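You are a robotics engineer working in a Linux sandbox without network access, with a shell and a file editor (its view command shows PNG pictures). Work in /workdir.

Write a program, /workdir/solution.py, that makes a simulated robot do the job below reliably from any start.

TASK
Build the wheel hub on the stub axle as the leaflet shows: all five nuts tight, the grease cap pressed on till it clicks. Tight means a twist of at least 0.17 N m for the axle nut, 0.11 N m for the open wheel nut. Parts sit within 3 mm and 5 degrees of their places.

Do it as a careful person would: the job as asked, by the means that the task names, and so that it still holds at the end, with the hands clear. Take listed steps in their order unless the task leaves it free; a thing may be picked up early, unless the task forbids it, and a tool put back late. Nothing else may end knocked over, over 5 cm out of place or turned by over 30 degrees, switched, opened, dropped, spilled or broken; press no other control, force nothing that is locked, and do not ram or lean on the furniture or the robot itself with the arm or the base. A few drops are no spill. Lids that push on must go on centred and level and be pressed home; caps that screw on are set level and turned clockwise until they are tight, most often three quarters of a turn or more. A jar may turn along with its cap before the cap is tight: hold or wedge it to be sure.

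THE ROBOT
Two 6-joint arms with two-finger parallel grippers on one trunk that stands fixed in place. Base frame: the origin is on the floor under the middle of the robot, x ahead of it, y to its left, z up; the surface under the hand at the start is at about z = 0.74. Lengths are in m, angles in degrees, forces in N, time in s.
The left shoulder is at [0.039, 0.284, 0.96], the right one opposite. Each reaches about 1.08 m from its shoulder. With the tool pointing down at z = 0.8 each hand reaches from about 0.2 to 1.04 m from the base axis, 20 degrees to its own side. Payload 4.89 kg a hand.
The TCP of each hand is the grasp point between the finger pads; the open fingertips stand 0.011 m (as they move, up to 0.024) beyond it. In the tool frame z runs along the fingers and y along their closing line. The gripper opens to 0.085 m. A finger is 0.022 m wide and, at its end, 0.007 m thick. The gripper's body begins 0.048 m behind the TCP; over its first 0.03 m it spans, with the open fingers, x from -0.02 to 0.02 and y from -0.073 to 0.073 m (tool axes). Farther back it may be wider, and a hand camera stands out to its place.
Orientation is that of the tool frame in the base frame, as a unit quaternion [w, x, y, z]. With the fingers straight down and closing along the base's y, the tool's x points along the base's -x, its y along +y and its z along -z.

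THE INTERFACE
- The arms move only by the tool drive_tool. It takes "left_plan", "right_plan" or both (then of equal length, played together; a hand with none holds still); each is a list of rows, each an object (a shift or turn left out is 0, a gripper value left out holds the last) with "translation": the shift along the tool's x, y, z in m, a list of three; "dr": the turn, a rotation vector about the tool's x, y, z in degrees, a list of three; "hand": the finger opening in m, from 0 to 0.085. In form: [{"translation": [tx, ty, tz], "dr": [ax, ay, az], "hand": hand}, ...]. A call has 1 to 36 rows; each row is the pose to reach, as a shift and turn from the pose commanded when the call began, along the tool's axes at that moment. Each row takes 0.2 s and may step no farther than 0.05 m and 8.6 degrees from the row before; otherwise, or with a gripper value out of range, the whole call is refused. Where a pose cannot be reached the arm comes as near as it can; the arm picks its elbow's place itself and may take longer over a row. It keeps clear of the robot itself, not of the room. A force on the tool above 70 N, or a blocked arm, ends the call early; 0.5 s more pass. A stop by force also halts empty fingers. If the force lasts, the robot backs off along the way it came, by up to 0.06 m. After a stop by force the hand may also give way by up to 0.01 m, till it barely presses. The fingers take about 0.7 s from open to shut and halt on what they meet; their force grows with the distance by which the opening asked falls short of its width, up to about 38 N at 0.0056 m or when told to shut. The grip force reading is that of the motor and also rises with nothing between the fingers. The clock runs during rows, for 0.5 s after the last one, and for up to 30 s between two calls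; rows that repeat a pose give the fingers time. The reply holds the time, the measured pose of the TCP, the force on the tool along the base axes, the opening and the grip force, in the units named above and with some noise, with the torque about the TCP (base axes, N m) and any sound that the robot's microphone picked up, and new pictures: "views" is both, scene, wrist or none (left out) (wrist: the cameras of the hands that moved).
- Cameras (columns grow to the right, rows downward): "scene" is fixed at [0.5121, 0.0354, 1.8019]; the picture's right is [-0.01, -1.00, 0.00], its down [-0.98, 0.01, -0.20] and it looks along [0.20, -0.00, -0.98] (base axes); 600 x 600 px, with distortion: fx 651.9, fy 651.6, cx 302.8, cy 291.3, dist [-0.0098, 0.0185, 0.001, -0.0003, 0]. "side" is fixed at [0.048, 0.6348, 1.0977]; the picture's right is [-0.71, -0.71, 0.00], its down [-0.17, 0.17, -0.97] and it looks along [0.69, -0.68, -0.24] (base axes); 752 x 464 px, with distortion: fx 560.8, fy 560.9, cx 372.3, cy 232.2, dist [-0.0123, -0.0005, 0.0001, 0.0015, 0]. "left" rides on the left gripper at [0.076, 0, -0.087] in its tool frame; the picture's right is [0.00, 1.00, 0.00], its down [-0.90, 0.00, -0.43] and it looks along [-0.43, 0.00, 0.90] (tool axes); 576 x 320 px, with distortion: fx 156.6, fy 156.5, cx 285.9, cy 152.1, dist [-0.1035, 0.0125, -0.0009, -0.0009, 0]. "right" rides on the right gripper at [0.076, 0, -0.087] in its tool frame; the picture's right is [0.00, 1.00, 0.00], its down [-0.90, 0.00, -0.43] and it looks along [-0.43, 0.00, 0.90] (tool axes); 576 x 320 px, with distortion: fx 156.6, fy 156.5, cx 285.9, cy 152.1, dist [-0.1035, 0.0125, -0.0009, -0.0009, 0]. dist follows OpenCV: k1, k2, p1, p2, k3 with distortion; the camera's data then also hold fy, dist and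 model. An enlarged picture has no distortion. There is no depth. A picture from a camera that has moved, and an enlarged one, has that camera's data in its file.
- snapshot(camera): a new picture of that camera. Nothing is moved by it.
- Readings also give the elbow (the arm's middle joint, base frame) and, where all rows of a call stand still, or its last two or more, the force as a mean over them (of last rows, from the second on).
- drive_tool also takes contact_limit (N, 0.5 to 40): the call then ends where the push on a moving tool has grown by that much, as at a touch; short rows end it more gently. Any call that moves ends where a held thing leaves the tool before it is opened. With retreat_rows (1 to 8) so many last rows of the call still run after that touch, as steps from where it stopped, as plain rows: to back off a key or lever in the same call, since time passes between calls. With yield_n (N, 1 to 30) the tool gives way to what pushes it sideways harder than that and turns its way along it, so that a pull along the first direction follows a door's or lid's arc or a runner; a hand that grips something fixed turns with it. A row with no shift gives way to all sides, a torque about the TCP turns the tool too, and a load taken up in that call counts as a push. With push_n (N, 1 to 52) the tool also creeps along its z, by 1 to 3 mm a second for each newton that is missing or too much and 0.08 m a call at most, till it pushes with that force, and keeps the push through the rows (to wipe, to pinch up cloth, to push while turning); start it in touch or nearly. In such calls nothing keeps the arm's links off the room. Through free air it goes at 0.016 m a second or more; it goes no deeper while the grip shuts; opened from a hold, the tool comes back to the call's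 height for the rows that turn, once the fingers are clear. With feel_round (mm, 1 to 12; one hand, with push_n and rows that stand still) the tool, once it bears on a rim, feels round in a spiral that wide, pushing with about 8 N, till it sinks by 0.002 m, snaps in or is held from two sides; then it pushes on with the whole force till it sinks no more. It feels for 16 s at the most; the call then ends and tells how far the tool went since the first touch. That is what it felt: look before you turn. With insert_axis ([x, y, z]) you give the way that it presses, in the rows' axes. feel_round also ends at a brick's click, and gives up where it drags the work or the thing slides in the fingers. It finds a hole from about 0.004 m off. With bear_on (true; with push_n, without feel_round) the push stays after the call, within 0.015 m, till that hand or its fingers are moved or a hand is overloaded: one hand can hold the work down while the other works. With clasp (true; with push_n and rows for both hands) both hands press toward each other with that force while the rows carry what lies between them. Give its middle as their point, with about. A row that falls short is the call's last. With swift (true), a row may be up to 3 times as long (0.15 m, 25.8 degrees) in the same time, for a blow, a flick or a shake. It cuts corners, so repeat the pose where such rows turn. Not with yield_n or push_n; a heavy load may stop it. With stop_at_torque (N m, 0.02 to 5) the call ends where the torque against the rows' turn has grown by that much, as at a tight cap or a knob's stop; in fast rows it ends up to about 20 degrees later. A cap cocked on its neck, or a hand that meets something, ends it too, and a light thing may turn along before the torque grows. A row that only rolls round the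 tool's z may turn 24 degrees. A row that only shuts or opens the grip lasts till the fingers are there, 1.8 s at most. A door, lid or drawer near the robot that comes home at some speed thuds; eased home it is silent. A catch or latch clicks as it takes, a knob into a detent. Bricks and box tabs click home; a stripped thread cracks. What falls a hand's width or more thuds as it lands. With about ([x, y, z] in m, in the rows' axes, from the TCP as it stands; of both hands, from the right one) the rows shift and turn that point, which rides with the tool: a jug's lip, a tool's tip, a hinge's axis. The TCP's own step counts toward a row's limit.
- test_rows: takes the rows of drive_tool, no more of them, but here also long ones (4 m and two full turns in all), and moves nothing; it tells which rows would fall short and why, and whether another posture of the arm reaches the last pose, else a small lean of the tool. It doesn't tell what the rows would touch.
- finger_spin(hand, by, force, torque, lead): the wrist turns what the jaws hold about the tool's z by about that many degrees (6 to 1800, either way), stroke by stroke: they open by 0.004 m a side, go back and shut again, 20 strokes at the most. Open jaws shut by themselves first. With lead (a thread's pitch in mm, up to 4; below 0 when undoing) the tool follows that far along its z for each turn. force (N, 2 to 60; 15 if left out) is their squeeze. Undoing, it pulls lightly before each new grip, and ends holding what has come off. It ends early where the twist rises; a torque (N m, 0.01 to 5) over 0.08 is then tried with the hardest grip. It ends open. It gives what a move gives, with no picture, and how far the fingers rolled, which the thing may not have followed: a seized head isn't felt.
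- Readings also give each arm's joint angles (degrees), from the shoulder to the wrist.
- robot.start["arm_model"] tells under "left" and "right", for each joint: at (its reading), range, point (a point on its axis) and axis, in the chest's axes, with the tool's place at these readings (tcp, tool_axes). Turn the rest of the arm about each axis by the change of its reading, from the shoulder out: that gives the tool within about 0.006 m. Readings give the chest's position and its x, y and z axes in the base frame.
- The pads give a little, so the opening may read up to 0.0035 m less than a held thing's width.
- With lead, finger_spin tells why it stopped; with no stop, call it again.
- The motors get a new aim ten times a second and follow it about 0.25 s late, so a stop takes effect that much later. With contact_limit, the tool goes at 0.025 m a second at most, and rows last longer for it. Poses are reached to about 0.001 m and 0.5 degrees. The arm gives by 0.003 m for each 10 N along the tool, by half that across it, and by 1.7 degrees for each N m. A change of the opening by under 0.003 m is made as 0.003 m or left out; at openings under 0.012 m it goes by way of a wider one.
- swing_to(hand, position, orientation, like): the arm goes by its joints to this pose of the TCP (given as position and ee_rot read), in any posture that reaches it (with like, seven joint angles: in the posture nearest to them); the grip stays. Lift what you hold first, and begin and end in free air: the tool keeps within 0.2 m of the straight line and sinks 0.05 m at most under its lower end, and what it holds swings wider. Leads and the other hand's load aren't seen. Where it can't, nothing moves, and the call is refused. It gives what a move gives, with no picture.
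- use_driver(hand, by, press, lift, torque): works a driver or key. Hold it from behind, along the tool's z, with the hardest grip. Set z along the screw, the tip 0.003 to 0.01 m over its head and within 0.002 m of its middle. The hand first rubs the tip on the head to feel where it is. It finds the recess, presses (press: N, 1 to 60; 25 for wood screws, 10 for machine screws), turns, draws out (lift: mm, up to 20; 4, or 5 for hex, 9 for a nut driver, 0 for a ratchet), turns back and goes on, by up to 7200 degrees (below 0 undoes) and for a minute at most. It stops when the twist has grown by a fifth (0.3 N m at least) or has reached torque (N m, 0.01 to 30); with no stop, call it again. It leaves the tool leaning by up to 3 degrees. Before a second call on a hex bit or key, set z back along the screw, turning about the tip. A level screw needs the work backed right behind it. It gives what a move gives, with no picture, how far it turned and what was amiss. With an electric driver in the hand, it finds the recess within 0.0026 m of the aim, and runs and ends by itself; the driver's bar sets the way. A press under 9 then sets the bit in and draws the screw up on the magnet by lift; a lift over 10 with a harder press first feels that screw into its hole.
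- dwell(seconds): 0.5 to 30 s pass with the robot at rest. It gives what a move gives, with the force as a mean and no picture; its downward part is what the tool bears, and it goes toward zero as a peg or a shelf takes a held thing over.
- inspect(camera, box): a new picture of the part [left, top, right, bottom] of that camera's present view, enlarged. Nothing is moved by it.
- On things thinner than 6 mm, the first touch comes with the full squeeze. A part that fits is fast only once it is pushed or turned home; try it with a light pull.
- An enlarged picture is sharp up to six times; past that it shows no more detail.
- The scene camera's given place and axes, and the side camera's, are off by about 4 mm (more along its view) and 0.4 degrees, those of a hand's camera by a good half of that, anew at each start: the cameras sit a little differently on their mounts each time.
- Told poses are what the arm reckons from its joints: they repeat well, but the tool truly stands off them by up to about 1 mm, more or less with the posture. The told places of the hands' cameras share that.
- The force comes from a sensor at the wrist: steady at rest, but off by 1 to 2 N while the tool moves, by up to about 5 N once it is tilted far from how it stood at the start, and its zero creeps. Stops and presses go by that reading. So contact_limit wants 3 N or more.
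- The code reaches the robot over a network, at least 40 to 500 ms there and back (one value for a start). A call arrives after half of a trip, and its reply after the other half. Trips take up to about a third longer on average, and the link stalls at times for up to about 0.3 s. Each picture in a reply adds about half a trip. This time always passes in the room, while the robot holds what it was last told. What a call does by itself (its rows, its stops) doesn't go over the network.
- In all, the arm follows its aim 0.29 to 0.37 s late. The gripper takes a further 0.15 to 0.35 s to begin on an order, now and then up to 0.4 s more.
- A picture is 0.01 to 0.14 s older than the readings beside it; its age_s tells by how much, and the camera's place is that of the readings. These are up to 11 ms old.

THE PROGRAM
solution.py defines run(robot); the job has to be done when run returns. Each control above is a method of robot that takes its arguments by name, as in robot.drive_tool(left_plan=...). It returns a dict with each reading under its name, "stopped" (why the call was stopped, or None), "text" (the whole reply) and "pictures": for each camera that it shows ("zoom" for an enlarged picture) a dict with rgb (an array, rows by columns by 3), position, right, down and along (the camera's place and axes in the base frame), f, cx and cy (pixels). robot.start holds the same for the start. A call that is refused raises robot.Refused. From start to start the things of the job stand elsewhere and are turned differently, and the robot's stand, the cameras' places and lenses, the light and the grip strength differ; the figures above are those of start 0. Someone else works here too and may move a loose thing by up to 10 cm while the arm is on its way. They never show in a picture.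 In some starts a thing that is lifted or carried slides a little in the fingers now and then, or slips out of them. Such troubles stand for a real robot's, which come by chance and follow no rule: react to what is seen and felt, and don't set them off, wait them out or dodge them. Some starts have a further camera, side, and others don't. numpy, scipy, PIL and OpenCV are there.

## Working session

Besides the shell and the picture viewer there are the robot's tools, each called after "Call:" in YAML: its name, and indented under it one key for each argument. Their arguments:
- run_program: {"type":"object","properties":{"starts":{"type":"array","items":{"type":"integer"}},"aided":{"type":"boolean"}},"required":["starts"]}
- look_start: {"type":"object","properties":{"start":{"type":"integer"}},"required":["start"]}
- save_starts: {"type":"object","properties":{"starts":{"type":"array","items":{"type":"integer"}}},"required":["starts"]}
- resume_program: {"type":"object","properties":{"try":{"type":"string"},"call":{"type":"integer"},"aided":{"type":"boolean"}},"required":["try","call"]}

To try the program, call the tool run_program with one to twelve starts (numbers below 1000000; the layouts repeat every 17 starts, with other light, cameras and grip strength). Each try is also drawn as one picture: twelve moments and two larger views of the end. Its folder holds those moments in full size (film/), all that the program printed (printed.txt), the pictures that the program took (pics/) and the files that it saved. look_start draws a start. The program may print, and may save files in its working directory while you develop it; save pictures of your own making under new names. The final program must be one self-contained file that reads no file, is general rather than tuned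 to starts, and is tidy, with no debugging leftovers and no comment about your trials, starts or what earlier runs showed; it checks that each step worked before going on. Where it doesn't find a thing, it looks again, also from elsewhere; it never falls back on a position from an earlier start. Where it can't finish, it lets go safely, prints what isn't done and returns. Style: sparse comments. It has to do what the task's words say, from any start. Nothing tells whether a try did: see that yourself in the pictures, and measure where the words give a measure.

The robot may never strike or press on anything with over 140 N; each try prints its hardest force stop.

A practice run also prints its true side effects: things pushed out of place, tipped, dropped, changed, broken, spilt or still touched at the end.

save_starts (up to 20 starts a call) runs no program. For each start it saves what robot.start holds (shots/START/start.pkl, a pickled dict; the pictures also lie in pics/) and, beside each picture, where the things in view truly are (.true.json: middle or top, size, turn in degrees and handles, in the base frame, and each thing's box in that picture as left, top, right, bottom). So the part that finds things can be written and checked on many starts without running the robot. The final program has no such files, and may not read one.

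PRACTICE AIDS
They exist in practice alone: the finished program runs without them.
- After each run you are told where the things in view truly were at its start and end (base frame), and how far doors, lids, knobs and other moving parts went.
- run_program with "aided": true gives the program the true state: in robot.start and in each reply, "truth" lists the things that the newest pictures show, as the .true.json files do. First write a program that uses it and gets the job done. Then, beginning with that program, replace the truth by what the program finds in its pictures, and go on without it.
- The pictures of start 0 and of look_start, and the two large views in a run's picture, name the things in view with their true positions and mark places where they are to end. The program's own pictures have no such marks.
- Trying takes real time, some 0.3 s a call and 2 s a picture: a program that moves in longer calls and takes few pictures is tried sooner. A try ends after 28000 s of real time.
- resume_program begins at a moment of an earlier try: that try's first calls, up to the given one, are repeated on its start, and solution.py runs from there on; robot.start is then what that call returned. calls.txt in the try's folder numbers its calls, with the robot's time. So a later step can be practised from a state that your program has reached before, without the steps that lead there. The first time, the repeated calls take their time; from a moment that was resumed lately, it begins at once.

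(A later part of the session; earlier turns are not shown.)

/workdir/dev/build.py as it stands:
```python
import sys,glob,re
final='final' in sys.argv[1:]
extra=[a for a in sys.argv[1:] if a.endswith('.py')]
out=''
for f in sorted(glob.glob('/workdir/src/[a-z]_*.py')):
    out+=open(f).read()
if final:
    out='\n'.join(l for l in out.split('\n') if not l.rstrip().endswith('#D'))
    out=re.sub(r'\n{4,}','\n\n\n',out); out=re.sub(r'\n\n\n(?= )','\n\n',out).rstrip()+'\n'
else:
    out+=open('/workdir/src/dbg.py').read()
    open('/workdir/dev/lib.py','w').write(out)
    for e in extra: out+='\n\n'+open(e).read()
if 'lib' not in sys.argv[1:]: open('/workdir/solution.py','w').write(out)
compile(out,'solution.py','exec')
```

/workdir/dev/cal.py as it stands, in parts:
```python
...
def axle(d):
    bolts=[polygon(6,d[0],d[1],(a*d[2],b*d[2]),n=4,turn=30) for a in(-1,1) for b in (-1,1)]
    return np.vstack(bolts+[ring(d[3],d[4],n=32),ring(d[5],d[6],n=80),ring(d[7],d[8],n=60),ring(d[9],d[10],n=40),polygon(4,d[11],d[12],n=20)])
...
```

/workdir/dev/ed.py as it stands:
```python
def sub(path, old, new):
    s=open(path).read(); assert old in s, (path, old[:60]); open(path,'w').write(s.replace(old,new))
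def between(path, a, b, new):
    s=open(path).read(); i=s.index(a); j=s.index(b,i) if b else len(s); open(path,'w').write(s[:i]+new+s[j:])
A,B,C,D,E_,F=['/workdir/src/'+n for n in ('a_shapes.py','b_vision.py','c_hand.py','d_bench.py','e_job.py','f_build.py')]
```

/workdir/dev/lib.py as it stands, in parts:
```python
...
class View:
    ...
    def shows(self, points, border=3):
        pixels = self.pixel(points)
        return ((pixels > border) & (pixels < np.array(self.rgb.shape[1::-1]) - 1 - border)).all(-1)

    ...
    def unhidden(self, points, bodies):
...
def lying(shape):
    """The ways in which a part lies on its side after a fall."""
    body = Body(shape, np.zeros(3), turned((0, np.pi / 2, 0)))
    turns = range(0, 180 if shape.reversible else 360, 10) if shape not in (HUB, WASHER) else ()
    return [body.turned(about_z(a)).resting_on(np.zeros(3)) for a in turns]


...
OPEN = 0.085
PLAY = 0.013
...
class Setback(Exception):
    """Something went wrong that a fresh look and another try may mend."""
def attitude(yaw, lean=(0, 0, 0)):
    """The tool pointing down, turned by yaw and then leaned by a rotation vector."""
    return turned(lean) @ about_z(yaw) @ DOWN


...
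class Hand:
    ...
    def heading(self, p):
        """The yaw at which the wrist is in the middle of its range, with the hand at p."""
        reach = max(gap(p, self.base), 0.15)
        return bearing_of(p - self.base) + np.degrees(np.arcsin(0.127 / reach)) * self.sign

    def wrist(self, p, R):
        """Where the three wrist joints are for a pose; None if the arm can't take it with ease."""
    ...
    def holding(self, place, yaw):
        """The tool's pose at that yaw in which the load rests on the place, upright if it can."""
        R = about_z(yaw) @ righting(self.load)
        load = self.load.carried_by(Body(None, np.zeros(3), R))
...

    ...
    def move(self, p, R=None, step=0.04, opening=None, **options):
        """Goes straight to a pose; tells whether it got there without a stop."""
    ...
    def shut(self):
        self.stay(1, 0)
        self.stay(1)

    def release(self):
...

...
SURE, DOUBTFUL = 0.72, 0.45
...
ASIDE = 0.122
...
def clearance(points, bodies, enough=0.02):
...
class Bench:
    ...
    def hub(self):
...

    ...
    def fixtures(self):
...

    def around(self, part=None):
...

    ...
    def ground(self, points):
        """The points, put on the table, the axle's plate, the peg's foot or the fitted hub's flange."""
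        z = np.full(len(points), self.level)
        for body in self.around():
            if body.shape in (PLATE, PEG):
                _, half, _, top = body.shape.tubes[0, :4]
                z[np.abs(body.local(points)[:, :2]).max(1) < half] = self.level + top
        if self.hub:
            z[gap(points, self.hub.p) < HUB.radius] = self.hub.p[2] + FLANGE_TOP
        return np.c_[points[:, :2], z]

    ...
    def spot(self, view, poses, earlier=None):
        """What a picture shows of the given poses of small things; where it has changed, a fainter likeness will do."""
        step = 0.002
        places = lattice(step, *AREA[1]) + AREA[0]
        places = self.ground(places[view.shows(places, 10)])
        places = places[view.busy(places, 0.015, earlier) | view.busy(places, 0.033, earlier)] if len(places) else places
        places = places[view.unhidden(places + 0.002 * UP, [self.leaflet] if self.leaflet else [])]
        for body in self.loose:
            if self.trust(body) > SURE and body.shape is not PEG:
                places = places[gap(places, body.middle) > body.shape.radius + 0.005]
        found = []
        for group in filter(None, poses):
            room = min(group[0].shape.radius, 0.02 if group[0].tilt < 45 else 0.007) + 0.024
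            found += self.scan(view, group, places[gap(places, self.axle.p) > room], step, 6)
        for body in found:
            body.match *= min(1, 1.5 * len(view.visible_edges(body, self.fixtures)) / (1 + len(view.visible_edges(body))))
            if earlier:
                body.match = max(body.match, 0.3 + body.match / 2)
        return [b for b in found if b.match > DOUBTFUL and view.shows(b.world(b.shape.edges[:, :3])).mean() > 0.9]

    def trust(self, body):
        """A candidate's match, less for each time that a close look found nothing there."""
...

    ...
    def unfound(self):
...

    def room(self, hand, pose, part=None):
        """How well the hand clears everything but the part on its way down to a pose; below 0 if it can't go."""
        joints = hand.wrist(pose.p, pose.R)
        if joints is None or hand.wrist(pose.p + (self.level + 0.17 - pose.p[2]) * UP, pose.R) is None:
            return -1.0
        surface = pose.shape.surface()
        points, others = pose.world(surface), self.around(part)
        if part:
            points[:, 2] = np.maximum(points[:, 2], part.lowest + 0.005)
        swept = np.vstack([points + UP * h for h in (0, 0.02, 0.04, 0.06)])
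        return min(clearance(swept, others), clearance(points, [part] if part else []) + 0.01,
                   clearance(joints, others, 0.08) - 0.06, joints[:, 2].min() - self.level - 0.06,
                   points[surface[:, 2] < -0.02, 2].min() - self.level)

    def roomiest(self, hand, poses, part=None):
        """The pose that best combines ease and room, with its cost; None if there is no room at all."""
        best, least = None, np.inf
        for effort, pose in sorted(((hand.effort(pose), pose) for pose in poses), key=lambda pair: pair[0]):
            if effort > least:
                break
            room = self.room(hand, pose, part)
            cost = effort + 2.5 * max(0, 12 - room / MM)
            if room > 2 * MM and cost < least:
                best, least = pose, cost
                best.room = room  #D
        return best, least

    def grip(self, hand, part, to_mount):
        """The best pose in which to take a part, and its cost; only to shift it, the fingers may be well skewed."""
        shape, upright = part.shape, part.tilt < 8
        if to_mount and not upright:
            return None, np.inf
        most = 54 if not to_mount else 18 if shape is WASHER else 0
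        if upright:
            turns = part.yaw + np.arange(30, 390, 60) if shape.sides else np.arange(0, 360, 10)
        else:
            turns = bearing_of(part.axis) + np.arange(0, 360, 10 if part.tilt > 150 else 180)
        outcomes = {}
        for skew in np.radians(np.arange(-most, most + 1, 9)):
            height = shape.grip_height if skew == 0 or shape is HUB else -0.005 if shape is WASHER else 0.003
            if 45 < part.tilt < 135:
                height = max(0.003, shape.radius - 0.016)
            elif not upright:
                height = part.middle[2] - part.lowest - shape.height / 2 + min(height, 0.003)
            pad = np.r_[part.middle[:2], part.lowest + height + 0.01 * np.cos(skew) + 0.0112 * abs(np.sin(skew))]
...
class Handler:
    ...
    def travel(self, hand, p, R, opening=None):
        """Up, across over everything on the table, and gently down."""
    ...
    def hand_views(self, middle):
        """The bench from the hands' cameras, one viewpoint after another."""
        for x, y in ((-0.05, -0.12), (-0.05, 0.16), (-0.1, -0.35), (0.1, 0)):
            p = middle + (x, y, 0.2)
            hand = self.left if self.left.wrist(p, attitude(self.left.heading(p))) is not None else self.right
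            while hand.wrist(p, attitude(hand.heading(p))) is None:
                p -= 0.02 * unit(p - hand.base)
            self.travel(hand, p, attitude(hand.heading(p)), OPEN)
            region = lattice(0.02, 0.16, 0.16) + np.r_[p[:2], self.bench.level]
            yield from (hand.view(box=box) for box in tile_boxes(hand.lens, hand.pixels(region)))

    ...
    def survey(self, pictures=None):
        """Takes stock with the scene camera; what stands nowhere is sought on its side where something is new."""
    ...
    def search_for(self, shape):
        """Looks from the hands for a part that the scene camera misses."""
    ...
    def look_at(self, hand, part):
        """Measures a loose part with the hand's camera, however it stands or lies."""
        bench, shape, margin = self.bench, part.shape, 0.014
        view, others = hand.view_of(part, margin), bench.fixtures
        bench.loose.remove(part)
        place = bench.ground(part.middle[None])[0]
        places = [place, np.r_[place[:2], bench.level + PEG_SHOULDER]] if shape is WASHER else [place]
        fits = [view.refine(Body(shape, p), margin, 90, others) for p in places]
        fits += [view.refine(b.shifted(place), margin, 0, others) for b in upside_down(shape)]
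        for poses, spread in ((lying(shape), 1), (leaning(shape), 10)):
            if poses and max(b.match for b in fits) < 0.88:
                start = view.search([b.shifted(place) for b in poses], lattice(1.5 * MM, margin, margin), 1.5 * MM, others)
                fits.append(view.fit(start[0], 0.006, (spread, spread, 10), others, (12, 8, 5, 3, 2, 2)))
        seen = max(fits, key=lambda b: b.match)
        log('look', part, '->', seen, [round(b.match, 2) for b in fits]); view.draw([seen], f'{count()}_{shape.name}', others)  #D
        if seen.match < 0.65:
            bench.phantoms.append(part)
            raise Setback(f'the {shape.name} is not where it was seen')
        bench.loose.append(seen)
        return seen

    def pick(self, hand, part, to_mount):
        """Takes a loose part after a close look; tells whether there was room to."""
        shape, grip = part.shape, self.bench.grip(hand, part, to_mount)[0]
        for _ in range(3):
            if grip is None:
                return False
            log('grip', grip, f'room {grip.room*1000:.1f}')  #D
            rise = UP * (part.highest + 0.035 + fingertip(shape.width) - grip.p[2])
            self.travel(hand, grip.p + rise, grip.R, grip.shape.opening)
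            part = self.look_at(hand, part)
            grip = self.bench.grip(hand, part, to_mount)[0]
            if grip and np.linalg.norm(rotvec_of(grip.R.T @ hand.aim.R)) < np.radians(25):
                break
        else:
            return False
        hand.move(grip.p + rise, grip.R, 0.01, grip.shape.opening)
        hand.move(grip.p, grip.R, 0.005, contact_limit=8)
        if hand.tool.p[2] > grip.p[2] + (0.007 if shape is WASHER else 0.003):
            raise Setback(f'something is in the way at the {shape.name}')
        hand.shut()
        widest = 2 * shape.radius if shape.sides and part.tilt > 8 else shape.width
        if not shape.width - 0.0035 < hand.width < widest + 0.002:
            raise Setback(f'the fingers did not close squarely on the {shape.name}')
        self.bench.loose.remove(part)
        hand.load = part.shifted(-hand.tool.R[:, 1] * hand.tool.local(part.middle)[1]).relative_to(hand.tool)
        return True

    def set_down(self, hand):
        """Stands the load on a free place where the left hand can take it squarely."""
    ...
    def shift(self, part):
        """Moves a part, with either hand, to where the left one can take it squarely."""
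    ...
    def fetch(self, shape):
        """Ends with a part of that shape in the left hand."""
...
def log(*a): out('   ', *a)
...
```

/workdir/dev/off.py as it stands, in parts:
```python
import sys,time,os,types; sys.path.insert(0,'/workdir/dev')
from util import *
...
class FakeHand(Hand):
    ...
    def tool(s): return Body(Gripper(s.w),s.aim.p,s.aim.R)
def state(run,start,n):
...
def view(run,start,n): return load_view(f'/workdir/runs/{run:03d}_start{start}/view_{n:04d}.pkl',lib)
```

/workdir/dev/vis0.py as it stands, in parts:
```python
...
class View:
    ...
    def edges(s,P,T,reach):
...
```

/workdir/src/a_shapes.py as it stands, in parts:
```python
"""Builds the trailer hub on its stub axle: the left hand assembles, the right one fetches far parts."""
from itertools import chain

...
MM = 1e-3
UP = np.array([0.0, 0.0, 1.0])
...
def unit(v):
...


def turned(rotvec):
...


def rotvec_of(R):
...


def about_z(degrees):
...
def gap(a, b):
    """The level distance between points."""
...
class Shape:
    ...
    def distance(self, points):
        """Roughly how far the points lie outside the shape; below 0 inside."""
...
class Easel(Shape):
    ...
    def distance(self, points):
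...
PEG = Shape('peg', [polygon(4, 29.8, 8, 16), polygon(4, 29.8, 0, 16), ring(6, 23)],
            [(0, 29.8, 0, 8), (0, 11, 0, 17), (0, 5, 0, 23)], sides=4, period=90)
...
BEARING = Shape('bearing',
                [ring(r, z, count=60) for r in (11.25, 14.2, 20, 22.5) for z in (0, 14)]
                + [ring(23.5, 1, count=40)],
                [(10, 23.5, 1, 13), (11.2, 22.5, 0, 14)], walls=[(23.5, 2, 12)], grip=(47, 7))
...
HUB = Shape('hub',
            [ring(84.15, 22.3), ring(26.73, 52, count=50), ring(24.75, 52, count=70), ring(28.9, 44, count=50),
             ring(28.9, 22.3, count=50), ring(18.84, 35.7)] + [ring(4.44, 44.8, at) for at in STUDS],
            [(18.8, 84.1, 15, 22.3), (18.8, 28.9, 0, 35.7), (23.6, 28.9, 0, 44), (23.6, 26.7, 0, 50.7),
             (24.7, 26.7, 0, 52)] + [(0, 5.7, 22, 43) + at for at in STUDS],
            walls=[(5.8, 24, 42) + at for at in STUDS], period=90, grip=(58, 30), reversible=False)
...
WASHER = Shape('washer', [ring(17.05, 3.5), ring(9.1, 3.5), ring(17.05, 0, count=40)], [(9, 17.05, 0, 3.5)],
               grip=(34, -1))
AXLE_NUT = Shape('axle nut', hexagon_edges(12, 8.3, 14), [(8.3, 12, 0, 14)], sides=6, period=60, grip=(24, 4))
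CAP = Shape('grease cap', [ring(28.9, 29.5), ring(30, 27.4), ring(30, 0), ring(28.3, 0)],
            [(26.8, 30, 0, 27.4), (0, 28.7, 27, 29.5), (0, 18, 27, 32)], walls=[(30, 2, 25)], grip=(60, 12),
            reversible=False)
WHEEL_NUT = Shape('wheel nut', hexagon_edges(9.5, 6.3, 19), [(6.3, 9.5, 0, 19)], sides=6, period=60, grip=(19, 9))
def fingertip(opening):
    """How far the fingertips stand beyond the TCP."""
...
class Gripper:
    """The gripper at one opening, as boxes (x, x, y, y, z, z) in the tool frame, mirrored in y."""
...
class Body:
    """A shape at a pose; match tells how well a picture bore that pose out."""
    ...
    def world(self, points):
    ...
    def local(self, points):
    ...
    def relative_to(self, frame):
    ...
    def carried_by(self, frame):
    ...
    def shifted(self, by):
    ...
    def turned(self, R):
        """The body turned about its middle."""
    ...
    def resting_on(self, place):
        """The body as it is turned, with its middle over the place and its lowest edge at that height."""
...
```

```bash
cd /workdir; cat > /tmp/e6.py <<'EOF'
import sys; sys.path.insert(0,'/workdir/dev')
from ed import *
sub(D,'''        """The points, put on the table, the axle's plate, the peg's foot or the fitted hub's flange."""''',
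'''        """The points, dropped on the table, the axle's plate, the peg's foot or the fitted hub's flange."""''')
sub(D,"z[gap(points, self.hub.p) < HUB.radius] =","z[(gap(points, self.hub.p) < HUB.radius) & (points[:, 2] > self.hub.p[2])] =")
sub(D,'''        places = self.ground(places[view.shows(places, 10)])
''','''        places = self.ground(np.vstack([places, places[gap(places, self.axle.p) < HUB.radius] + 0.1 * UP]))
        places = places[view.shows(places, 10)]
''')
sub(D,"view.unhidden(places + 0.002 * UP, [self.leaflet] if self.leaflet else [])","view.unhidden(places + 0.005 * UP, filter(None, (self.leaflet, self.hub)))")
between(D,"    def room(self, hand","    def roomiest",'''    def way_out(self, pose, part):
        """The level move, along the fingers' faces, that takes a part out from under the fitted hub's flange."""
        if part and self.hub and part.lowest < self.hub.p[2] and gap(part.middle, self.axle.p) < ASIDE:
            along = unit(np.cross(pose.R[:, 1], UP))
            return 0.06 * along * np.sign(along @ (part.middle - self.axle.p))
        return np.zeros(3)

    def room(self, hand, pose, part=None):
        """How well the hand clears everything but the part on its way to a pose; below 0 if it can't go."""
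        joints, out = hand.wrist(pose.p, pose.R), self.way_out(pose, part)
        if joints is None or hand.wrist(np.r_[(pose.p + out)[:2], self.level + 0.17], pose.R) is None:
            return -1.0
        surface = pose.shape.surface()
        points, others = pose.world(surface), self.around(part)
        if part:
            points[:, 2] = np.maximum(points[:, 2], part.lowest + 0.005)
        way = [out * s for s in (0, 1 / 3, 2 / 3) if out.any()] + [out + UP * h for h in (0, 0.02, 0.04, 0.06)]
        return min(clearance(np.vstack([points + shift for shift in way]), others),
                   clearance(points, [part] if part else []) + 0.01,
                   clearance(joints, others, 0.08) - 0.06, joints[:, 2].min() - self.level - 0.06,
                   points[surface[:, 2] < -0.02, 2].min() - self.level)

''')
sub(D,"np.arange(0, 360, 10 if part.tilt > 150 else 180)","np.arange(0, 360, 10 if part.tilt > 150 else 90 if shape is WHEEL_NUT else 180)")
sub(D,"most = 54 if","most = 63 if")
sub(E_,'''        for x, y in ((-0.05, -0.12), (-0.05, 0.16), (-0.1, -0.35), (0.1, 0)):
''','''        for turn, (x, y) in product((0, 150), ((-0.05, -0.12), (-0.05, 0.16), (-0.1, -0.35), (0.1, 0))):
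''')
sub(E_,"            self.travel(hand, p, attitude(hand.heading(p)), OPEN)\n            region","            self.travel(hand, p, attitude(hand.heading(p) + turn), OPEN)\n            region")
sub(A,"import chain","import chain, product")
between(E_,"        shape, grip = part.shape, self.bench.grip","        hand.shut()\n        widest",'''        bench, shape = self.bench, part.shape
        grip = bench.grip(hand, part, to_mount)[0]
        for _ in range(3):
            if grip is None:
                return False
            log('grip', grip, f'room {grip.room*1000:.1f}')  #D
            rise = UP * (part.highest + 0.035 + fingertip(shape.width) - grip.p[2])
            self.travel(hand, grip.p + bench.way_out(grip, part) + rise, grip.R, grip.shape.opening)
            part = self.look_at(hand, part)
            grip = bench.grip(hand, part, to_mount)[0]
            if grip and (np.linalg.norm(rotvec_of(grip.R.T @ hand.aim.R)) < np.radians(25)
                         and gap(grip.p + bench.way_out(grip, part), hand.aim.p) < 0.03):
                break
        else:
            return False
        out = bench.way_out(grip, part)
        hand.move(grip.p + out + rise, grip.R, 0.01, grip.shape.opening, contact_limit=8)
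        if hand.move(grip.p + out, grip.R, 0.005, contact_limit=8) and out.any():
            hand.move(grip.p, grip.R, 0.005, contact_limit=8)
        if np.linalg.norm(hand.tool.p - grip.p) > (0.007 if shape is WASHER else 0.004):
            raise Setback(f'something is in the way at the {shape.name}')
''')
sub(E_,'''        self.bench.loose.remove(part)
        hand.load = part.shifted(-hand.tool.R[:, 1] * hand.tool.local(part.middle)[1]).relative_to(hand.tool)
''','''        bench.loose.remove(part)
        hand.load = part.shifted(-hand.tool.R[:, 1] * hand.tool.local(part.middle)[1]).relative_to(hand.tool)
        if out.any() and not hand.move(grip.p + out + UP * 0.006, step=0.005, contact_limit=10):
            raise Setback(f'the {shape.name} catches under the flange')
''')
EOF
python3 /tmp/e6.py; python3 dev/build.py lib; cat > /tmp/t8.py <<'EOF'
import sys; sys.path.insert(0,'/workdir/dev')
from off import *
B=state(18,int(sys.argv[1]),300); b=B.bench; b.loose=[]; print(b.axle)
b.fitted=[x for x in b.fitted if x.shape is not WHEEL_NUT]
for sh,pose in [(WHEEL_NUT,Body(WHEEL_NUT,(0,0,0)))]+[(WHEEL_NUT,lying(WHEEL_NUT)[k]) for k in (0,4)]+[(AXLE_NUT,lying(AXLE_NUT)[0]),(CAP,Body(CAP,(0,0,0)))]:
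    R=[]
    for a in (0,60,120,180,240,300):
        r=[]
        for g in range(75,135,10):
            p=b.axle.p+about_z(a)@[g*MM,0,0]
            part=pose.resting_on(p); b.loose=[part]
            if b.fixtures[1].distance(part.world(sh.edges[:,:3])).min()<0: r.append(' '); continue
            r.append('M' if b.grip(B.left,part,True)[0] else 's' if any(b.grip(h,part,False)[0] for h in (B.left,B.right)) else '-')
        R.append(''.join(r))
    print(sh.name,round(pose.tilt),R,flush=True)
EOF
time (python3 /tmp/t8.py 43 & python3 /tmp/t8.py 42 > /tmp/o2; wait; cat /tmp/o2)
```

```text
<stub axle [722.   99.5 739.3] yaw -0.1 lean [0. 0.] m 0.00>
wheel nut 0 ['-----M', ' ssssM', ' ssssM', '-ssssM', ' ssssM', ' ssssM']
wheel nut 90 ['-----s', ' sssss', ' sssss', 'ssssss', ' sssss', ' sssss']
wheel nut 90 ['-----s', '  -sss', '  ssss', '-sssss', '  -sss', '  ssss']
axle nut 90 ['-----s', ' -----', ' ---ss', 'ssssss', ' ---ss', ' -----']
grease cap 0 ['---MMM', 'sssMMM', 'sssMMM', 'sssMMM', 'sssMMM', 'sssMMM']
<stub axle [820.1 250.5 739.5] yaw -0.1 lean [0. 0.] m 0.00>
wheel nut 0 ['------', ' ssssM', ' ssssM', '-ssssM', ' ssssM', ' ssssM']
wheel nut 90 ['------', ' sssss', ' sssss', 'ssssss', ' sssss', ' sssss']
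wheel nut 90 ['------', '  --ss', '  ssss', '-sssss', '  -sss', '  --ss']
axle nut 90 ['------', ' -----', ' ---ss', 'ssssss', ' ---ss', ' -----']
grease cap 0 ['-----s', 'sssMMM', 'sssMMM', 'sssMMM', 'sssMMM', '-ssssM']
real	1m15.105s
user	2m15.035s
sys	0m5.459s
```

```bash
cd /workdir; cat > dev/x_under.py <<'EOF'
def hook(B, steps):
    b, h = B.bench, B.left
    def plant(again):
        rng = np.random.default_rng(int(b.axle.p[0] * 1e7) % 1000 + again)
        angles = list(rng.permutation([65, 125, 180, 235, 295]))
        planted = []
        for shape, lay in ((WHEEL_NUT, False), (WHEEL_NUT, True), (WHEEL_NUT, rng.random() < 0.5), ([CAP, AXLE_NUT, BEARING][rng.integers(3)], False)):
            keep_out = [x for x in b.loose if gap(x.middle, b.axle.p) < 0.13 and x.shape is shape]
            import copy
            for x in keep_out: x.shape = copy.copy(shape)
            B.fetch(shape)
            for x in keep_out: x.shape = shape
            done = False
            for a in list(angles):
                for _ in range(12):
                    p = b.axle.p + about_z(a + rng.uniform(-20, 20)) @ [rng.uniform(0.068, 0.09) + shape.radius, 0, 0]
                    if min(x.distance((p + UP * 0.005)[None])[0] for x in b.around()) < shape.radius + 0.006: continue
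                    if lay:
                        poses = []
                        for yaw in range(0, 360, 20):
                            R = attitude(yaw) @ turned((0, np.radians(55), 0)); load = h.load.carried_by(Body(None, np.zeros(3), R))
                            poses.append(Body(Gripper(h.width + PLAY), load.resting_on(p + UP * 0.006).p - load.p, R))
                    else:
                        poses = [h.holding(p, yaw) for yaw in range(0, 360, 20)]
                    pose = b.roomiest(h, poses)[0]
                    if pose:
                        B.travel(h, pose.p + UP * 0.03, pose.R); h.move(pose.p, pose.R, 0.004, contact_limit=5); h.release()
                        b.loose.append(Body(shape, p, match=0.9)); angles.remove(a); done = True
                        log('##### planted', shape.name, lay, p * 1000, gap(p, b.axle.p) * 1000); print('planted', shape.name, lay, round(a), round(gap(p, b.axle.p) * 1000))
                        break
                if done: break
            if not done: B.set_down(h)
    def get_out(again):
        if not again: B.survey()
        for shape in b.unfound():
            if not any(x.shape is shape and SURE >= b.trust(x) > DOUBTFUL for x in b.loose):
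                log('##### searching', shape.name); B.search_for(shape)
        for _ in range(8):
            near = [x for x in b.loose if x.shape not in (HUB, PEG, WASHER) and gap(x.middle, b.axle.p) < ASIDE and b.trust(x) > DOUBTFUL]
            if not near: break
            B.shift(near[0]); print('shifted', near[0].shape.name)
    return steps[:2] + steps[2:4] + [('plant', plant), steps[4], ('get out', get_out), ('again', get_out)]
EOF
python3 dev/build.py dev/x_under.py
```

```text
(no output)
```

Call:
run_program:
  starts: [0,3,4,5,7,10]

```text
start 0: the program ran to its end; ended at 705 s after 346 calls; force stops 0; side effects: none; picture: runs/019_start0/film.png
truly, at the start (base frame, m): sealed bearing middle [0.645, -0.131, 0.747], turned -77.0 degrees; sealed bearing middle [0.553, -0.16, 0.747], turned 85.0 degrees; spacer tube middle [0.641, -0.058, 0.751], turned 158.0 degrees; wheel hub middle [0.659, 0.341, 0.766], turned -17.0 degrees; thrust washer middle [0.675, -0.215, 0.759], turned -114.0 degrees; axle nut middle [0.764, -0.02, 0.747], turned -126.0 degrees; grease cap middle [0.857, -0.003, 0.756], turned 91.0 degrees; open wheel nut middle [0.732, -0.076, 0.749], turned 72.0 degrees; open wheel nut middle [0.793, 0.194, 0.749], turned -164.0 degrees; open wheel nut middle [0.651, 0.006, 0.749], turned -173.0 degrees; open wheel nut middle [0.774, -0.18, 0.749], turned 67.0 degrees; washer peg middle [0.675, -0.215, 0.751], turned -114.0 degrees
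truly, at the end (base frame, m): sealed bearing middle [0.72, 0.1, 0.787], turned -63.0 degrees; sealed bearing middle [0.553, -0.16, 0.747], turned 85.0 degrees; spacer tube middle [0.72, 0.1, 0.805], turned 172.0 degrees; wheel hub middle [0.721, 0.1, 0.806], turned -27.0 degrees; thrust washer middle [0.675, -0.215, 0.759], turned -114.0 degrees; axle nut middle [0.802, -0.082, 0.747], turned -93.0 degrees; grease cap middle [0.705, -0.088, 0.756], turned -68.0 degrees; open wheel nut middle [0.571, 0.031, 0.749], turned 40.0 degrees; open wheel nut middle [0.612, 0.24, 0.749], turned -100.0 degrees; open wheel nut middle [0.615, -0.028, 0.749], turned 130.0 degrees; open wheel nut middle [0.774, -0.18, 0.749], turned 67.0 degrees
setback: the fingers did not close squarely on the wheel nut
setback: the wheel nut slipped out of the fingers
planted wheel nut False 235 100
planted wheel nut True 180 90
planted wheel nut True 125 100
planted grease cap False 295 105
shifted grease cap
shifted wheel nut
shifted wheel nut
shifted wheel nut

start 3: the program ran to its end; ended at 614 s after 354 calls; force stops 0; side effects: none; picture: runs/019_start3/film.png
truly, at the start (base frame, m): sealed bearing middle [0.843, 0.19, 0.747], turned -146.0 degrees; sealed bearing middle [0.601, 0.021, 0.747], turned -19.0 degrees; spacer tube middle [0.695, 0.095, 0.751], turned -20.0 degrees; wheel hub middle [0.724, 0.459, 0.766], turned 153.0 degrees; thrust washer middle [0.716, -0.181, 0.759], turned -109.0 degrees; axle nut middle [0.585, -0.08, 0.747], turned -141.0 degrees; grease cap middle [0.781, 0.054, 0.756], turned -54.0 degrees; open wheel nut middle [0.554, -0.162, 0.749], turned 158.0 degrees; open wheel nut middle [0.584, 0.222, 0.749], turned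 -111.0 degrees; open wheel nut middle [0.85, -0.049, 0.749], turned -67.0 degrees; open wheel nut middle [0.747, -0.107, 0.749], turned 170.0 degrees; washer peg middle [0.716, -0.181, 0.751], turned -109.0 degrees
truly, at the end (base frame, m): sealed bearing middle [0.72, 0.2, 0.787], turned -143.0 degrees; sealed bearing middle [0.601, 0.021, 0.747], turned -19.0 degrees; spacer tube middle [0.72, 0.2, 0.805], turned 3.0 degrees; wheel hub middle [0.72, 0.2, 0.806], turned 125.0 degrees; thrust washer middle [0.716, -0.181, 0.759], turned -109.0 degrees; axle nut middle [0.689, 0.039, 0.747], turned -110.0 degrees; grease cap middle [0.781, 0.054, 0.756], turned -54.0 degrees; open wheel nut middle [0.626, 0.207, 0.75], turned 150.0 degrees; open wheel nut middle [0.761, 0.121, 0.749], turned 170.0 degrees; open wheel nut middle [0.85, -0.049, 0.749], turned -67.0 degrees; open wheel nut middle [0.793, 0.354, 0.749], turned 120.0 degrees
setback: the wheel nut is not where it was seen
planted wheel nut False 295 89
planted wheel nut True 180 95
planted wheel nut True 65 85
planted axle nut False 235 97
setback: neither hand gets at the axle nut
shifted wheel nut
setback: neither hand gets at the wheel nut
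setback: neither hand gets at the axle nut
setback: neither hand gets at the wheel nut
shifted axle nut
setback: the wheel nut is not where it was seen
shifted wheel nut
setback: neither hand gets at the wheel nut

start 4: the program ran to its end; ended at 617 s after 279 calls; force stops 0; side effects: none; picture: runs/019_start4/film.png
truly, at the start (base frame, m): sealed bearing middle [0.784, 0.072, 0.747], turned 154.0 degrees; sealed bearing middle [0.781, -0.136, 0.747], turned 26.0 degrees; spacer tube middle [0.696, -0.314, 0.751], turned 90.0 degrees; wheel hub middle [0.641, 0.377, 0.766], turned -52.0 degrees; thrust washer middle [0.565, -0.291, 0.759], turned -68.0 degrees; axle nut middle [0.76, -0.295, 0.747], turned -22.0 degrees; grease cap middle [0.562, -0.035, 0.756], turned 156.0 degrees; open wheel nut middle [0.849, -0.203, 0.749], turned 78.0 degrees; open wheel nut middle [0.694, -0.053, 0.749], turned -48.0 degrees; open wheel nut middle [0.771, -0.008, 0.749], turned -51.0 degrees; open wheel nut middle [0.949, -0.223, 0.749], turned -37.0 degrees; washer peg middle [0.565, -0.291, 0.751], turned -68.0 degrees
truly, at the end (base frame, m): sealed bearing middle [0.67, 0.1, 0.787], turned 177.0 degrees; sealed bearing middle [0.719, 0.267, 0.747], turned 86.0 degrees; spacer tube middle [0.67, 0.099, 0.805], turned 114.0 degrees; wheel hub middle [0.671, 0.1, 0.806], turned -79.0 degrees; thrust washer middle [0.565, -0.291, 0.759], turned -68.0 degrees; axle nut middle [0.76, -0.295, 0.747], turned -22.0 degrees; grease cap middle [0.562, -0.035, 0.756], turned 156.0 degrees; open wheel nut middle [0.645, -0.062, 0.749], turned -10.0 degrees; open wheel nut middle [0.526, 0.176, 0.75], turned 160.0 degrees; open wheel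 nut middle [0.747, -0.049, 0.749], turned 170.0 degrees; open wheel nut middle [0.949, -0.223, 0.749], turned -37.0 degrees; washer peg middle [0.565, -0.291, 0.751], turned -68.0 degrees
planted wheel nut False 295 98
planted wheel nut True 180 99
planted wheel nut False 235 100
planted bearing False 65 100
shifted wheel nut
shifted wheel nut
shifted bearing
shifted wheel nut

start 5: the program ran to its end; ended at 838 s after 372 calls; force stops 0; side effects: none; picture: runs/019_start5/film.png
truly, at the start (base frame, m): sealed bearing middle [0.816, 0.014, 0.747], turned 54.0 degrees; sealed bearing middle [0.586, 0.214, 0.747], turned -115.0 degrees; spacer tube middle [0.576, 0.037, 0.751], turned -177.0 degrees; wheel hub middle [0.8, 0.366, 0.766], turned 125.0 degrees; thrust washer middle [0.591, -0.136, 0.759], turned -62.0 degrees; axle nut middle [0.924, 0.01, 0.747], turned -130.0 degrees; grease cap middle [0.894, -0.193, 0.756], turned -36.0 degrees; open wheel nut middle [0.723, -0.001, 0.749], turned 23.0 degrees; open wheel nut middle [0.596, -0.06, 0.749], turned 7.0 degrees; open wheel nut middle [0.928, -0.085, 0.749], turned 162.0 degrees; open wheel nut middle [0.771, -0.299, 0.749], turned -147.0 degrees; washer peg middle [0.591, -0.136, 0.751], turned -62.0 degrees
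truly, at the end (base frame, m): 
planted wheel nut False 125 87
setback: the wheel nut slipped out of the fingers
planted wheel nut False 65 97
planted wheel nut True 295 97
planted wheel nut True 235 96
planted grease cap False 180 111
shifted wheel nut
setback: neither hand gets at the wheel nut
shifted grease cap
setback: neither hand gets at the wheel nut
shifted wheel nut
setback: neither hand gets at the wheel nut
setback: neither hand gets at the wheel nut

start 7: the program ran to its end; ended at 646 s after 291 calls; force stops 0; side effects: none; picture: runs/019_start7/film.png
truly, at the start (base frame, m): sealed bearing middle [0.815, 0.211, 0.747], turned 76.0 degrees; sealed bearing middle [0.748, -0.088, 0.747], turned 128.0 degrees; spacer tube middle [0.712, -0.222, 0.751], turned 111.0 degrees; wheel hub middle [0.65, 0.344, 0.766], turned 88.0 degrees; thrust washer middle [0.613, -0.275, 0.759], turned -101.0 degrees; axle nut middle [0.854, 0.052, 0.747], turned -109.0 degrees; grease cap middle [0.926, -0.259, 0.756], turned 87.0 degrees; open wheel nut middle [0.747, 0.196, 0.749], turned 72.0 degrees; open wheel nut middle [0.548, -0.065, 0.749], turned 148.0 degrees; open wheel nut middle [0.587, -0.018, 0.749], turned 59.0 degrees; open wheel nut middle [0.621, -0.171, 0.749], turned 29.0 degrees; washer peg middle [0.613, -0.275, 0.751], turned -101.0 degrees
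truly, at the end (base frame, m): sealed bearing middle [0.72, 0.1, 0.787], turned 70.0 degrees; sealed bearing middle [0.748, -0.088, 0.747], turned 128.0 degrees; spacer tube middle [0.72, 0.1, 0.805], turned 125.0 degrees; wheel hub middle [0.721, 0.1, 0.806], turned 72.0 degrees; thrust washer middle [0.613, -0.275, 0.759], turned -101.0 degrees; axle nut middle [0.854, 0.052, 0.747], turned -109.0 degrees; grease cap middle [0.632, -0.058, 0.756], turned 16.0 degrees; open wheel nut middle [0.676, -0.133, 0.749], turned -10.0 degrees; open wheel nut middle [0.573, 0.167, 0.75], turned -20.0 degrees; open wheel nut middle [0.694, 0.186, 0.75], turned 130.0 degrees; open wheel nut middle [0.621, -0.171, 0.749], turned 29.0 degrees
planted wheel nut False 295 97
planted wheel nut True 125 92
planted wheel nut True 180 93
planted grease cap False 235 109
shifted grease cap
shifted wheel nut
shifted wheel nut
setback: the wheel nut is not where it was seen

start 10: the program ran to its end; ended at 1083 s after 530 calls; force stops 0; side effects: none; picture: runs/019_start10/film.png
truly, at the start (base frame, m): sealed bearing middle [0.899, -0.13, 0.747], turned 52.0 degrees; sealed bearing middle [0.791, 0.081, 0.747], turned -62.0 degrees; spacer tube middle [0.606, 0.304, 0.751], turned -5.0 degrees; wheel hub middle [0.796, 0.452, 0.766], turned -175.0 degrees; thrust washer middle [0.573, -0.133, 0.759], turned -128.0 degrees; axle nut middle [0.662, 0.011, 0.747], turned -158.0 degrees; grease cap middle [0.981, -0.013, 0.756], turned 20.0 degrees; open wheel nut middle [0.566, 0.239, 0.749], turned 55.0 degrees; open wheel nut middle [0.63, 0.117, 0.749], turned -103.0 degrees; open wheel nut middle [0.674, 0.076, 0.749], turned -21.0 degrees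; open wheel nut middle [0.671, -0.087, 0.749], turned 63.0 degrees; washer peg middle [0.573, -0.133, 0.751], turned -128.0 degrees
truly, at the end (base frame, m): sealed bearing middle [0.899, -0.13, 0.747], turned 52.0 degrees; sealed bearing middle [0.72, 0.25, 0.787], turned -55.0 degrees; spacer tube middle [0.72, 0.25, 0.805], turned -8.0 degrees; wheel hub middle [0.796, 0.452, 0.766], turned -175.0 degrees; thrust washer middle [0.573, -0.133, 0.759], turned -128.0 degrees; axle nut middle [0.648, 0.102, 0.747], turned 154.0 degrees; grease cap middle [0.981, -0.013, 0.756], turned 20.0 degrees; open wheel nut middle [0.739, 0.151, 0.75], turned 9.0 degrees; open wheel nut middle [0.761, 0.168, 0.75], turned 129.0 degrees; open wheel nut middle [0.649, 0.404, 0.749], turned 81.0 degrees; open wheel nut middle [0.768, 0.332, 0.749], turned -7.0 degrees
setback: the wheel nut slipped out of the fingers
planted wheel nut False 65 99
planted wheel nut True 125 92
planted wheel nut False 295 94
setback: the axle nut slipped out of the fingers
planted wheel nut False 65 99
setback: the wheel nut is not where it was seen
planted wheel nut False 125 96
setback: the wheel nut is not where it was seen
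planted wheel nut False 125 96
planted wheel nut True 295 91
setback: the wheel nut is not where it was seen
planted wheel nut False 65 99
planted wheel nut True 295 94
setback: the wheel nut is not where it was seen
planted wheel nut False 65 99
setback: the wheel nut is not where it was seen
planted wheel nut False 65 99
planted wheel nut True 180 94
setback: the wheel nut is not where it was seen
setback: the wheel nut slipped out of the fingers
setback: the wheel nut slipped out of the fingers
Not done: plant, hub, get out, again (the wheel nut slipped out of the fingers).
```

```bash
cd /workdir; grep -B7 "did not close squarely" runs/019_start0/log.txt | cut -c1-230; for s in 3 5 7; do echo "--- $s"; grep "planted" runs/019_start$s/log.txt | cut -c1-100; sed -n '/===== get out/,$p' runs/019_start$s/log.txt | grep -v '^\[' | sed 's/peg([^)]*)//; s/washer([^)]*)//; s/wheel nut/wn/g; s/grease cap/cap/g' | cut -c1-215 | head -24; done
```

```text
[71] 131.1 R drive_ n18 h32  [650.8   5.9 888.3] yaw 36.8 [ 0. -0.] F [ 0.3  0.2 -0.4] T [-0.04  0.03  0.03] w 31.6 g 0.0 
[72] 135.1 R drive_ n16  {'contact_limit': 8} [651.3   4.5 817.7] yaw 36.8 [ 0.  -0.1] F [ 0.4  0.3 -0.1] T [-0.05  0.06  0.03] w 31.6 g 0.1 
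    look <wheel nut [651.    5.2 739.3] yaw 7.0 lean [0. 0.] m 0.96> -> <wheel nut [651.2   5.8 740. ] yaw 6.5 lean [-0. -0.] m 0.98> [0.98]
[74] 136.5 R drive_ n2 h32 {'contact_limit': 8} [650.9   5.6 817.6] yaw 36.4 [ 0.  -0.1] F [0.6 0.1 0.4] T [-0.02  0.08  0.03] w 31.6 g 0.2 
[75] 139.4 R drive_ n10  {'contact_limit': 8} [651.3   5.8 773.7] yaw 36.4 [ 0.  -0.1] F [0.  0.1 0.1] T [-0.03  0.01  0.02] w 31.6 g 0.0 
[76] 141.1 R drive_ n1 h0  [651.3   5.8 773.7] yaw 36.4 [ 0.  -0.1] F [ 0.1  0.2 -0.2] T [-0.06  0.02  0.02] w 0.0 g 30.5 
[77] 142.0 R drive_ n1   [651.3   5.8 773.7] yaw 36.4 [ 0.  -0.1] F [ 0.1  0.2 -0.2] T [-0.02  0.04  0.02] w 0.0 g 30.3 
    SETBACK the fingers did not close squarely on the wheel nut
--- 3
    ##### planted wheel nut False [760.84 120.86 739.72] 88.96189319398138
    ##### planted wheel nut True [627.29 219.11 739.72] 95.33314839617226
    ##### planted wheel nut True [751.72 279.67 739.72] 85.21684598055589
    ##### planted axle nut False [667.34 119.63 739.72] 96.72622112220961
    ===== get out
    stock  cap(782,55,740 0.93) wn(851,-47,740 0.97) axle nut(667,118,740 0.93)  bearing(602,20,740 0.87) wn(760,286,740 0.54)
    stock  cap(782,55,740 0.93) wn(851,-47,740 0.97) axle nut(667,118,740 0.93)  bearing(602,20,740 0.87) wn(760,287,740 T 0.86) wn(651,134,740 T 0.78) wn(658,256,802 T 0.48)
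    SETBACK neither hand gets at the axle nut
    stock  cap(782,55,740 0.92) wn(851,-47,740 0.98)  bearing(602,20,740 0.87) axle nut(667,118,740 0.92) wn(761,286,740 0.54) wn(702,-145,748 0.46)
    stock  cap(782,55,740 0.92) wn(851,-47,740 0.98)  bearing(602,20,740 0.87) wn(760,286,740 T 0.84) wn(665,118,740 T 0.82) wn(651,134,740 T 0.79) axle nut(671,257,750 T 0.55)
    grip <tool [764.6 293.6 768.9] yaw 60.3 lean [-31.3  17.8] m 0.00> room 6.2
    look <wn [755.8 278.1 749.2] yaw 37.9 lean [-78.2  44.6] m 0.84> -> <wn [756.7 277.9 750.3] yaw -44.5 lean [ 77.6 -45.5] m 0.89> [0.32, 0.89]
    SETBACK neither hand gets at the wn
    stock  cap(782,55,740 0.93) wn(851,-47,740 0.97) wn(791,355,740 0.96)  bearing(602,20,740 0.88) axle nut(667,118,740 0.92) wn(688,-189,748 0.50)
    stock  cap(782,55,740 0.93) wn(851,-47,740 0.97) wn(791,355,740 0.96)  bearing(602,20,740 0.88) axle nut(651,139,740 T 0.76) wn(783,337,740 T 0.58) wn(665,118,740 T 0.82)
    SETBACK neither hand gets at the axle nut
    stock  cap(782,55,740 0.92) wn(851,-47,740 0.97) wn(791,355,740 0.96)  bearing(602,20,740 0.87) axle nut(667,118,740 0.91) wn(701,-146,748 0.48)
    stock  cap(782,55,740 0.92) wn(851,-47,740 0.97) wn(791,355,740 0.96)  bearing(602,20,740 0.87) wn(651,134,740 T 0.79) axle nut(667,118,740 0.91) wn(784,336,740 T 0.58)
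    SETBACK neither hand gets at the wn
    stock  cap(782,55,740 0.91) wn(851,-47,740 0.97) wn(791,355,740 0.96)  bearing(602,20,740 0.88) axle nut(667,118,740 0.92)
    stock  cap(782,55,740 0.91) wn(851,-47,740 0.97) wn(791,355,740 0.96)  bearing(602,20,740 0.88) axle nut(667,118,740 0.92) wn(777,359,740 T 0.56) wn(782,336,740 T 0.55)
    grip <tool [666.5 111.8 769.1] yaw -98.5 lean [26.7 -4. ] m 0.00> room 4.6
    look <axle nut [667.4 118.  739.7] yaw -8.5 lean [-0. -0.] m 0.92> -> <axle nut [667.4 118.7 740.7] yaw -9.8 lean [ 0. -0.] m 0.85> [0.85, 0.26, 0.72]
    ===== again
    stock  cap(782,55,740 0.93) wn(851,-47,740 0.97) wn(791,355,740 0.95)  bearing(602,20,740 0.87) axle nut(690,39,740 0.88)
    stock  cap(782,55,740 0.93) wn(851,-47,740 0.97) wn(791,355,740 0.95)  bearing(602,20,740 0.87) axle nut(690,39,740 0.88) wn(784,336,740 T 0.61) wn(658,256,802 T 0.51)
    grip <tool [650.1 256.9 831.2] yaw 173.1 lean [ -4.3 -35.7] m 0.00> room 5.0
    look <wn [667.9 254.8 811.9] yaw 83.2 lean [-10.8 -89.3] m 0.51> -> <wn [664.9 268.2 807.6] yaw -30.7 lean [-3.5 31.7] m 0.35> [0.1, 0.2, 0.35]
--- 5
    ##### planted wheel nut False [690.61 231.67 739.06] 87.19545704267331
    ##### planted wheel nut False [766.07 236.01 739.06] 97.00230393934989
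    ##### planted wheel nut True [771.85  67.8  739.06] 96.57810389260925
    ##### planted wheel nut True [687.32  60.54 739.06] 95.66890898772385
    ##### planted grease cap False [612.22 130.15 739.06] 110.75701375071873
    ===== get out
    stock   bearing(817,13,739 0.85) cap(612,129,739 0.80) axle nut(926,10,739 0.83) wn(767,235,739 0.75) wn(777,56,739 0.53) wn(682,51,739 0.51)
    stock   wn(682,51,739 T 0.93) wn(777,56,739 T 0.93) bearing(817,13,739 0.85) cap(612,129,739 0.80) axle nut(926,10,739 0.83) wn(761,62,739 T 0.81) wn(767,235,739 0.75)
    grip <tool [680.   42.5 768.2] yaw -100.7 lean [35.4 -6.7] m 0.00> room 16.0
    look <wn [679.8  41.4 748.6] yaw 61.4 lean [-88.4  16.7] m 0.93> -> <wn [679.5  41.4 750.7] yaw 20.0 lean [-88.2  17.4] m 0.83> [0.3, 0.83, 0.32]
    SETBACK neither hand gets at the wn
    stock   wn(675,-14,739 0.95) bearing(817,13,739 0.86) cap(612,129,739 0.80) axle nut(926,10,739 0.82) wn(767,235,739 0.75) wn(777,56,739 0.53)
    stock   wn(675,-14,739 0.95) bearing(817,13,739 0.86) cap(612,129,739 0.80) axle nut(926,10,739 0.82) wn(761,62,739 T 0.78) wn(767,235,739 0.75) wn(777,56,739 T 0.93)
    grip <tool [612.  128.9 770. ] yaw -170.0 lean [ 0. -0.] m 0.00> room 9.1
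    look <cap [612.  128.9 739.1] yaw 1.9 lean [ 0. -0.] m 0.80> -> <cap [613.3 130.2 740.4] yaw -0.1 lean [ 0.  -0.3] m 0.78> [0.78, 0.49, 0.26, 0.71]
    SETBACK neither hand gets at the wn
    stock   wn(675,-14,739 0.96) bearing(817,13,739 0.85) axle nut(926,10,739 0.82) cap(570,43,739 0.68) wn(767,235,739 0.75) wn(491,538,739 0.46) wn(582,-167,747 0.46)
    stock   wn(675,-14,739 0.96) bearing(817,13,739 0.85) cap(570,43,739 T 0.79) axle nut(926,10,739 0.82) wn(767,235,739 0.75) wn(777,56,739 T 0.93) wn(531,45,739 T 0.60)
    grip <tool [771.5 239.  768.7] yaw -140.4 lean [-17.2  20.8] m 0.00> room 2.3
    look <wn [766.5 234.9 739.1] yaw 9.6 lean [0. 0.] m 0.75> -> <wn [766.4 236.  740. ] yaw 10.1 lean [-0.  0.] m 0.92> [0.92]
    SETBACK neither hand gets at the wn
    stock   wn(675,-14,739 0.96) wn(811,284,739 0.95) bearing(817,13,739 0.85) axle nut(926,10,739 0.82) cap(570,43,739 0.67) wn(777,56,739 0.52)
    stock   wn(675,-14,739 0.96) wn(811,284,739 0.95) bearing(817,13,739 0.85) cap(570,43,739 T 0.79) axle nut(926,10,739 0.82) wn(533,32,739 T 0.60) wn(531,46,739 T 0.60)
    ===== again
    stock   wn(675,-14,739 0.96) wn(811,284,739 0.95) bearing(817,13,739 0.85) axle nut(926,10,739 0.82) cap(570,44,739 0.67) wn(491,538,739 0.46) wn(777,56,739 0.53)
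    stock   wn(675,-14,739 0.96) wn(811,284,739 0.95) bearing(817,13,739 0.85) cap(570,43,739 T 0.80) axle nut(926,10,739 0.82) wn(780,70,739 T 0.67) wn(533,32,739 T 0.59)
    SETBACK neither hand gets at the wn
    stock   wn(675,-14,739 0.95) wn(811,284,739 0.95) bearing(817,13,739 0.85) axle nut(926,10,739 0.82) cap(570,43,739 0.67) wn(491,538,739 0.46) wn(777,56,739 0.53)
    stock   wn(675,-14,739 0.95) wn(811,284,739 0.95) bearing(817,13,739 0.85) cap(570,43,739 T 0.80) axle nut(926,10,739 0.82) wn(531,45,739 T 0.60) wn(607,26,739 T 0.58)
--- 7
    ##### planted wheel nut False [757.14   8.92 739.99] 97.16926636778604
    ##### planted wheel nut True [682.36 182.57 739.99] 91.96142377735389
    ##### planted wheel nut True [628.93 111.72 739.99] 92.898229821112
    ##### planted grease cap False [676.47  -0.25 739.99] 108.85572850137399
    ===== get out
    stock   wn(620,-171,740 0.96) cap(677,0,740 0.87) bearing(748,-89,740 0.88) wn(757,9,740 0.91) axle nut(855,51,740 0.87) wn(614,106,740 0.50) wn(697,189,740 0.47)
    stock   wn(620,-171,740 0.96) cap(677,0,740 0.87) bearing(748,-89,740 0.88) wn(757,9,740 0.91) axle nut(855,51,740 0.87) wn(617,109,740 T 0.77) wn(626,91,740 T 0.70)
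    grip <tool [676.1  -1.1 763.4] yaw -110.0 lean [ 8.5 -3.1] m 0.00> room 13.4
    look <cap [676.6   0.2 740. ] yaw -2.4 lean [ 0. -0.] m 0.87> -> <cap [676.8  -1.4 743.3] yaw 6.6 lean [ 0.4 -0.5] m 0.83> [0.8, 0.55, 0.21, 0.83]
    grip <tool [755.7   1.2 769.1] yaw -99.9 lean [35.5 -6.2] m 0.00> room 3.8
    look <wn [757.1   9.4 740. ] yaw -9.9 lean [-0.  0.] m 0.91> -> <wn [757.7  10.2 741.2] yaw -9.8 lean [ 0. -0.] m 0.94> [0.94]
    grip <tool [610.2 117.1 768. ] yaw 129.9 lean [-34.5 -28.9] m 0.00> room 4.1
    look <wn [609.3 103.3 749.8] yaw 130.8 lean [ 57.7 -69. ] m 0.77> -> <wn [609.8 102.3 750.7] yaw -86.0 lean [ 58.  -68.7] m 0.87> [0.38, 0.87, 0.64]
    grip <tool [617.3  90.1 769.1] yaw -176.8 lean [  2.  -35.9] m 0.00> room 14.3
    look <wn [616.1  90.  749.8] yaw 93.5 lean [  5.  -89.8] m 0.70> -> <wn [608.1 103.9 745.5] yaw -29.2 lean [ 3.3 26.8] m 0.43> [0.16, 0.12, 0.43]
    SETBACK the wn is not where it was seen
    stock   cap(632,-58,740 0.90) wn(675,-133,740 0.96) wn(620,-171,740 0.95) bearing(748,-89,740 0.87) axle nut(855,51,740 0.89) wn(698,189,740 0.51) wn(573,168,740 0.49)
    stock   cap(632,-58,740 0.90) wn(675,-133,740 0.96) wn(620,-171,740 0.95) bearing(748,-89,740 0.87) axle nut(855,51,740 0.89) wn(573,167,740 T 0.90) wn(676,-119,740 T 0.76)
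    ===== again
    stock   cap(632,-58,740 0.90) wn(675,-133,740 0.95) wn(620,-171,740 0.95) bearing(748,-89,740 0.86) axle nut(855,51,740 0.88) wn(573,168,740 0.49)
    stock   cap(632,-58,740 0.90) wn(675,-133,740 0.95) wn(620,-171,740 0.95) bearing(748,-89,740 0.86) wn(573,167,740 T 0.90) axle nut(855,51,740 0.88) wn(676,-119,740 T 0.82)
```

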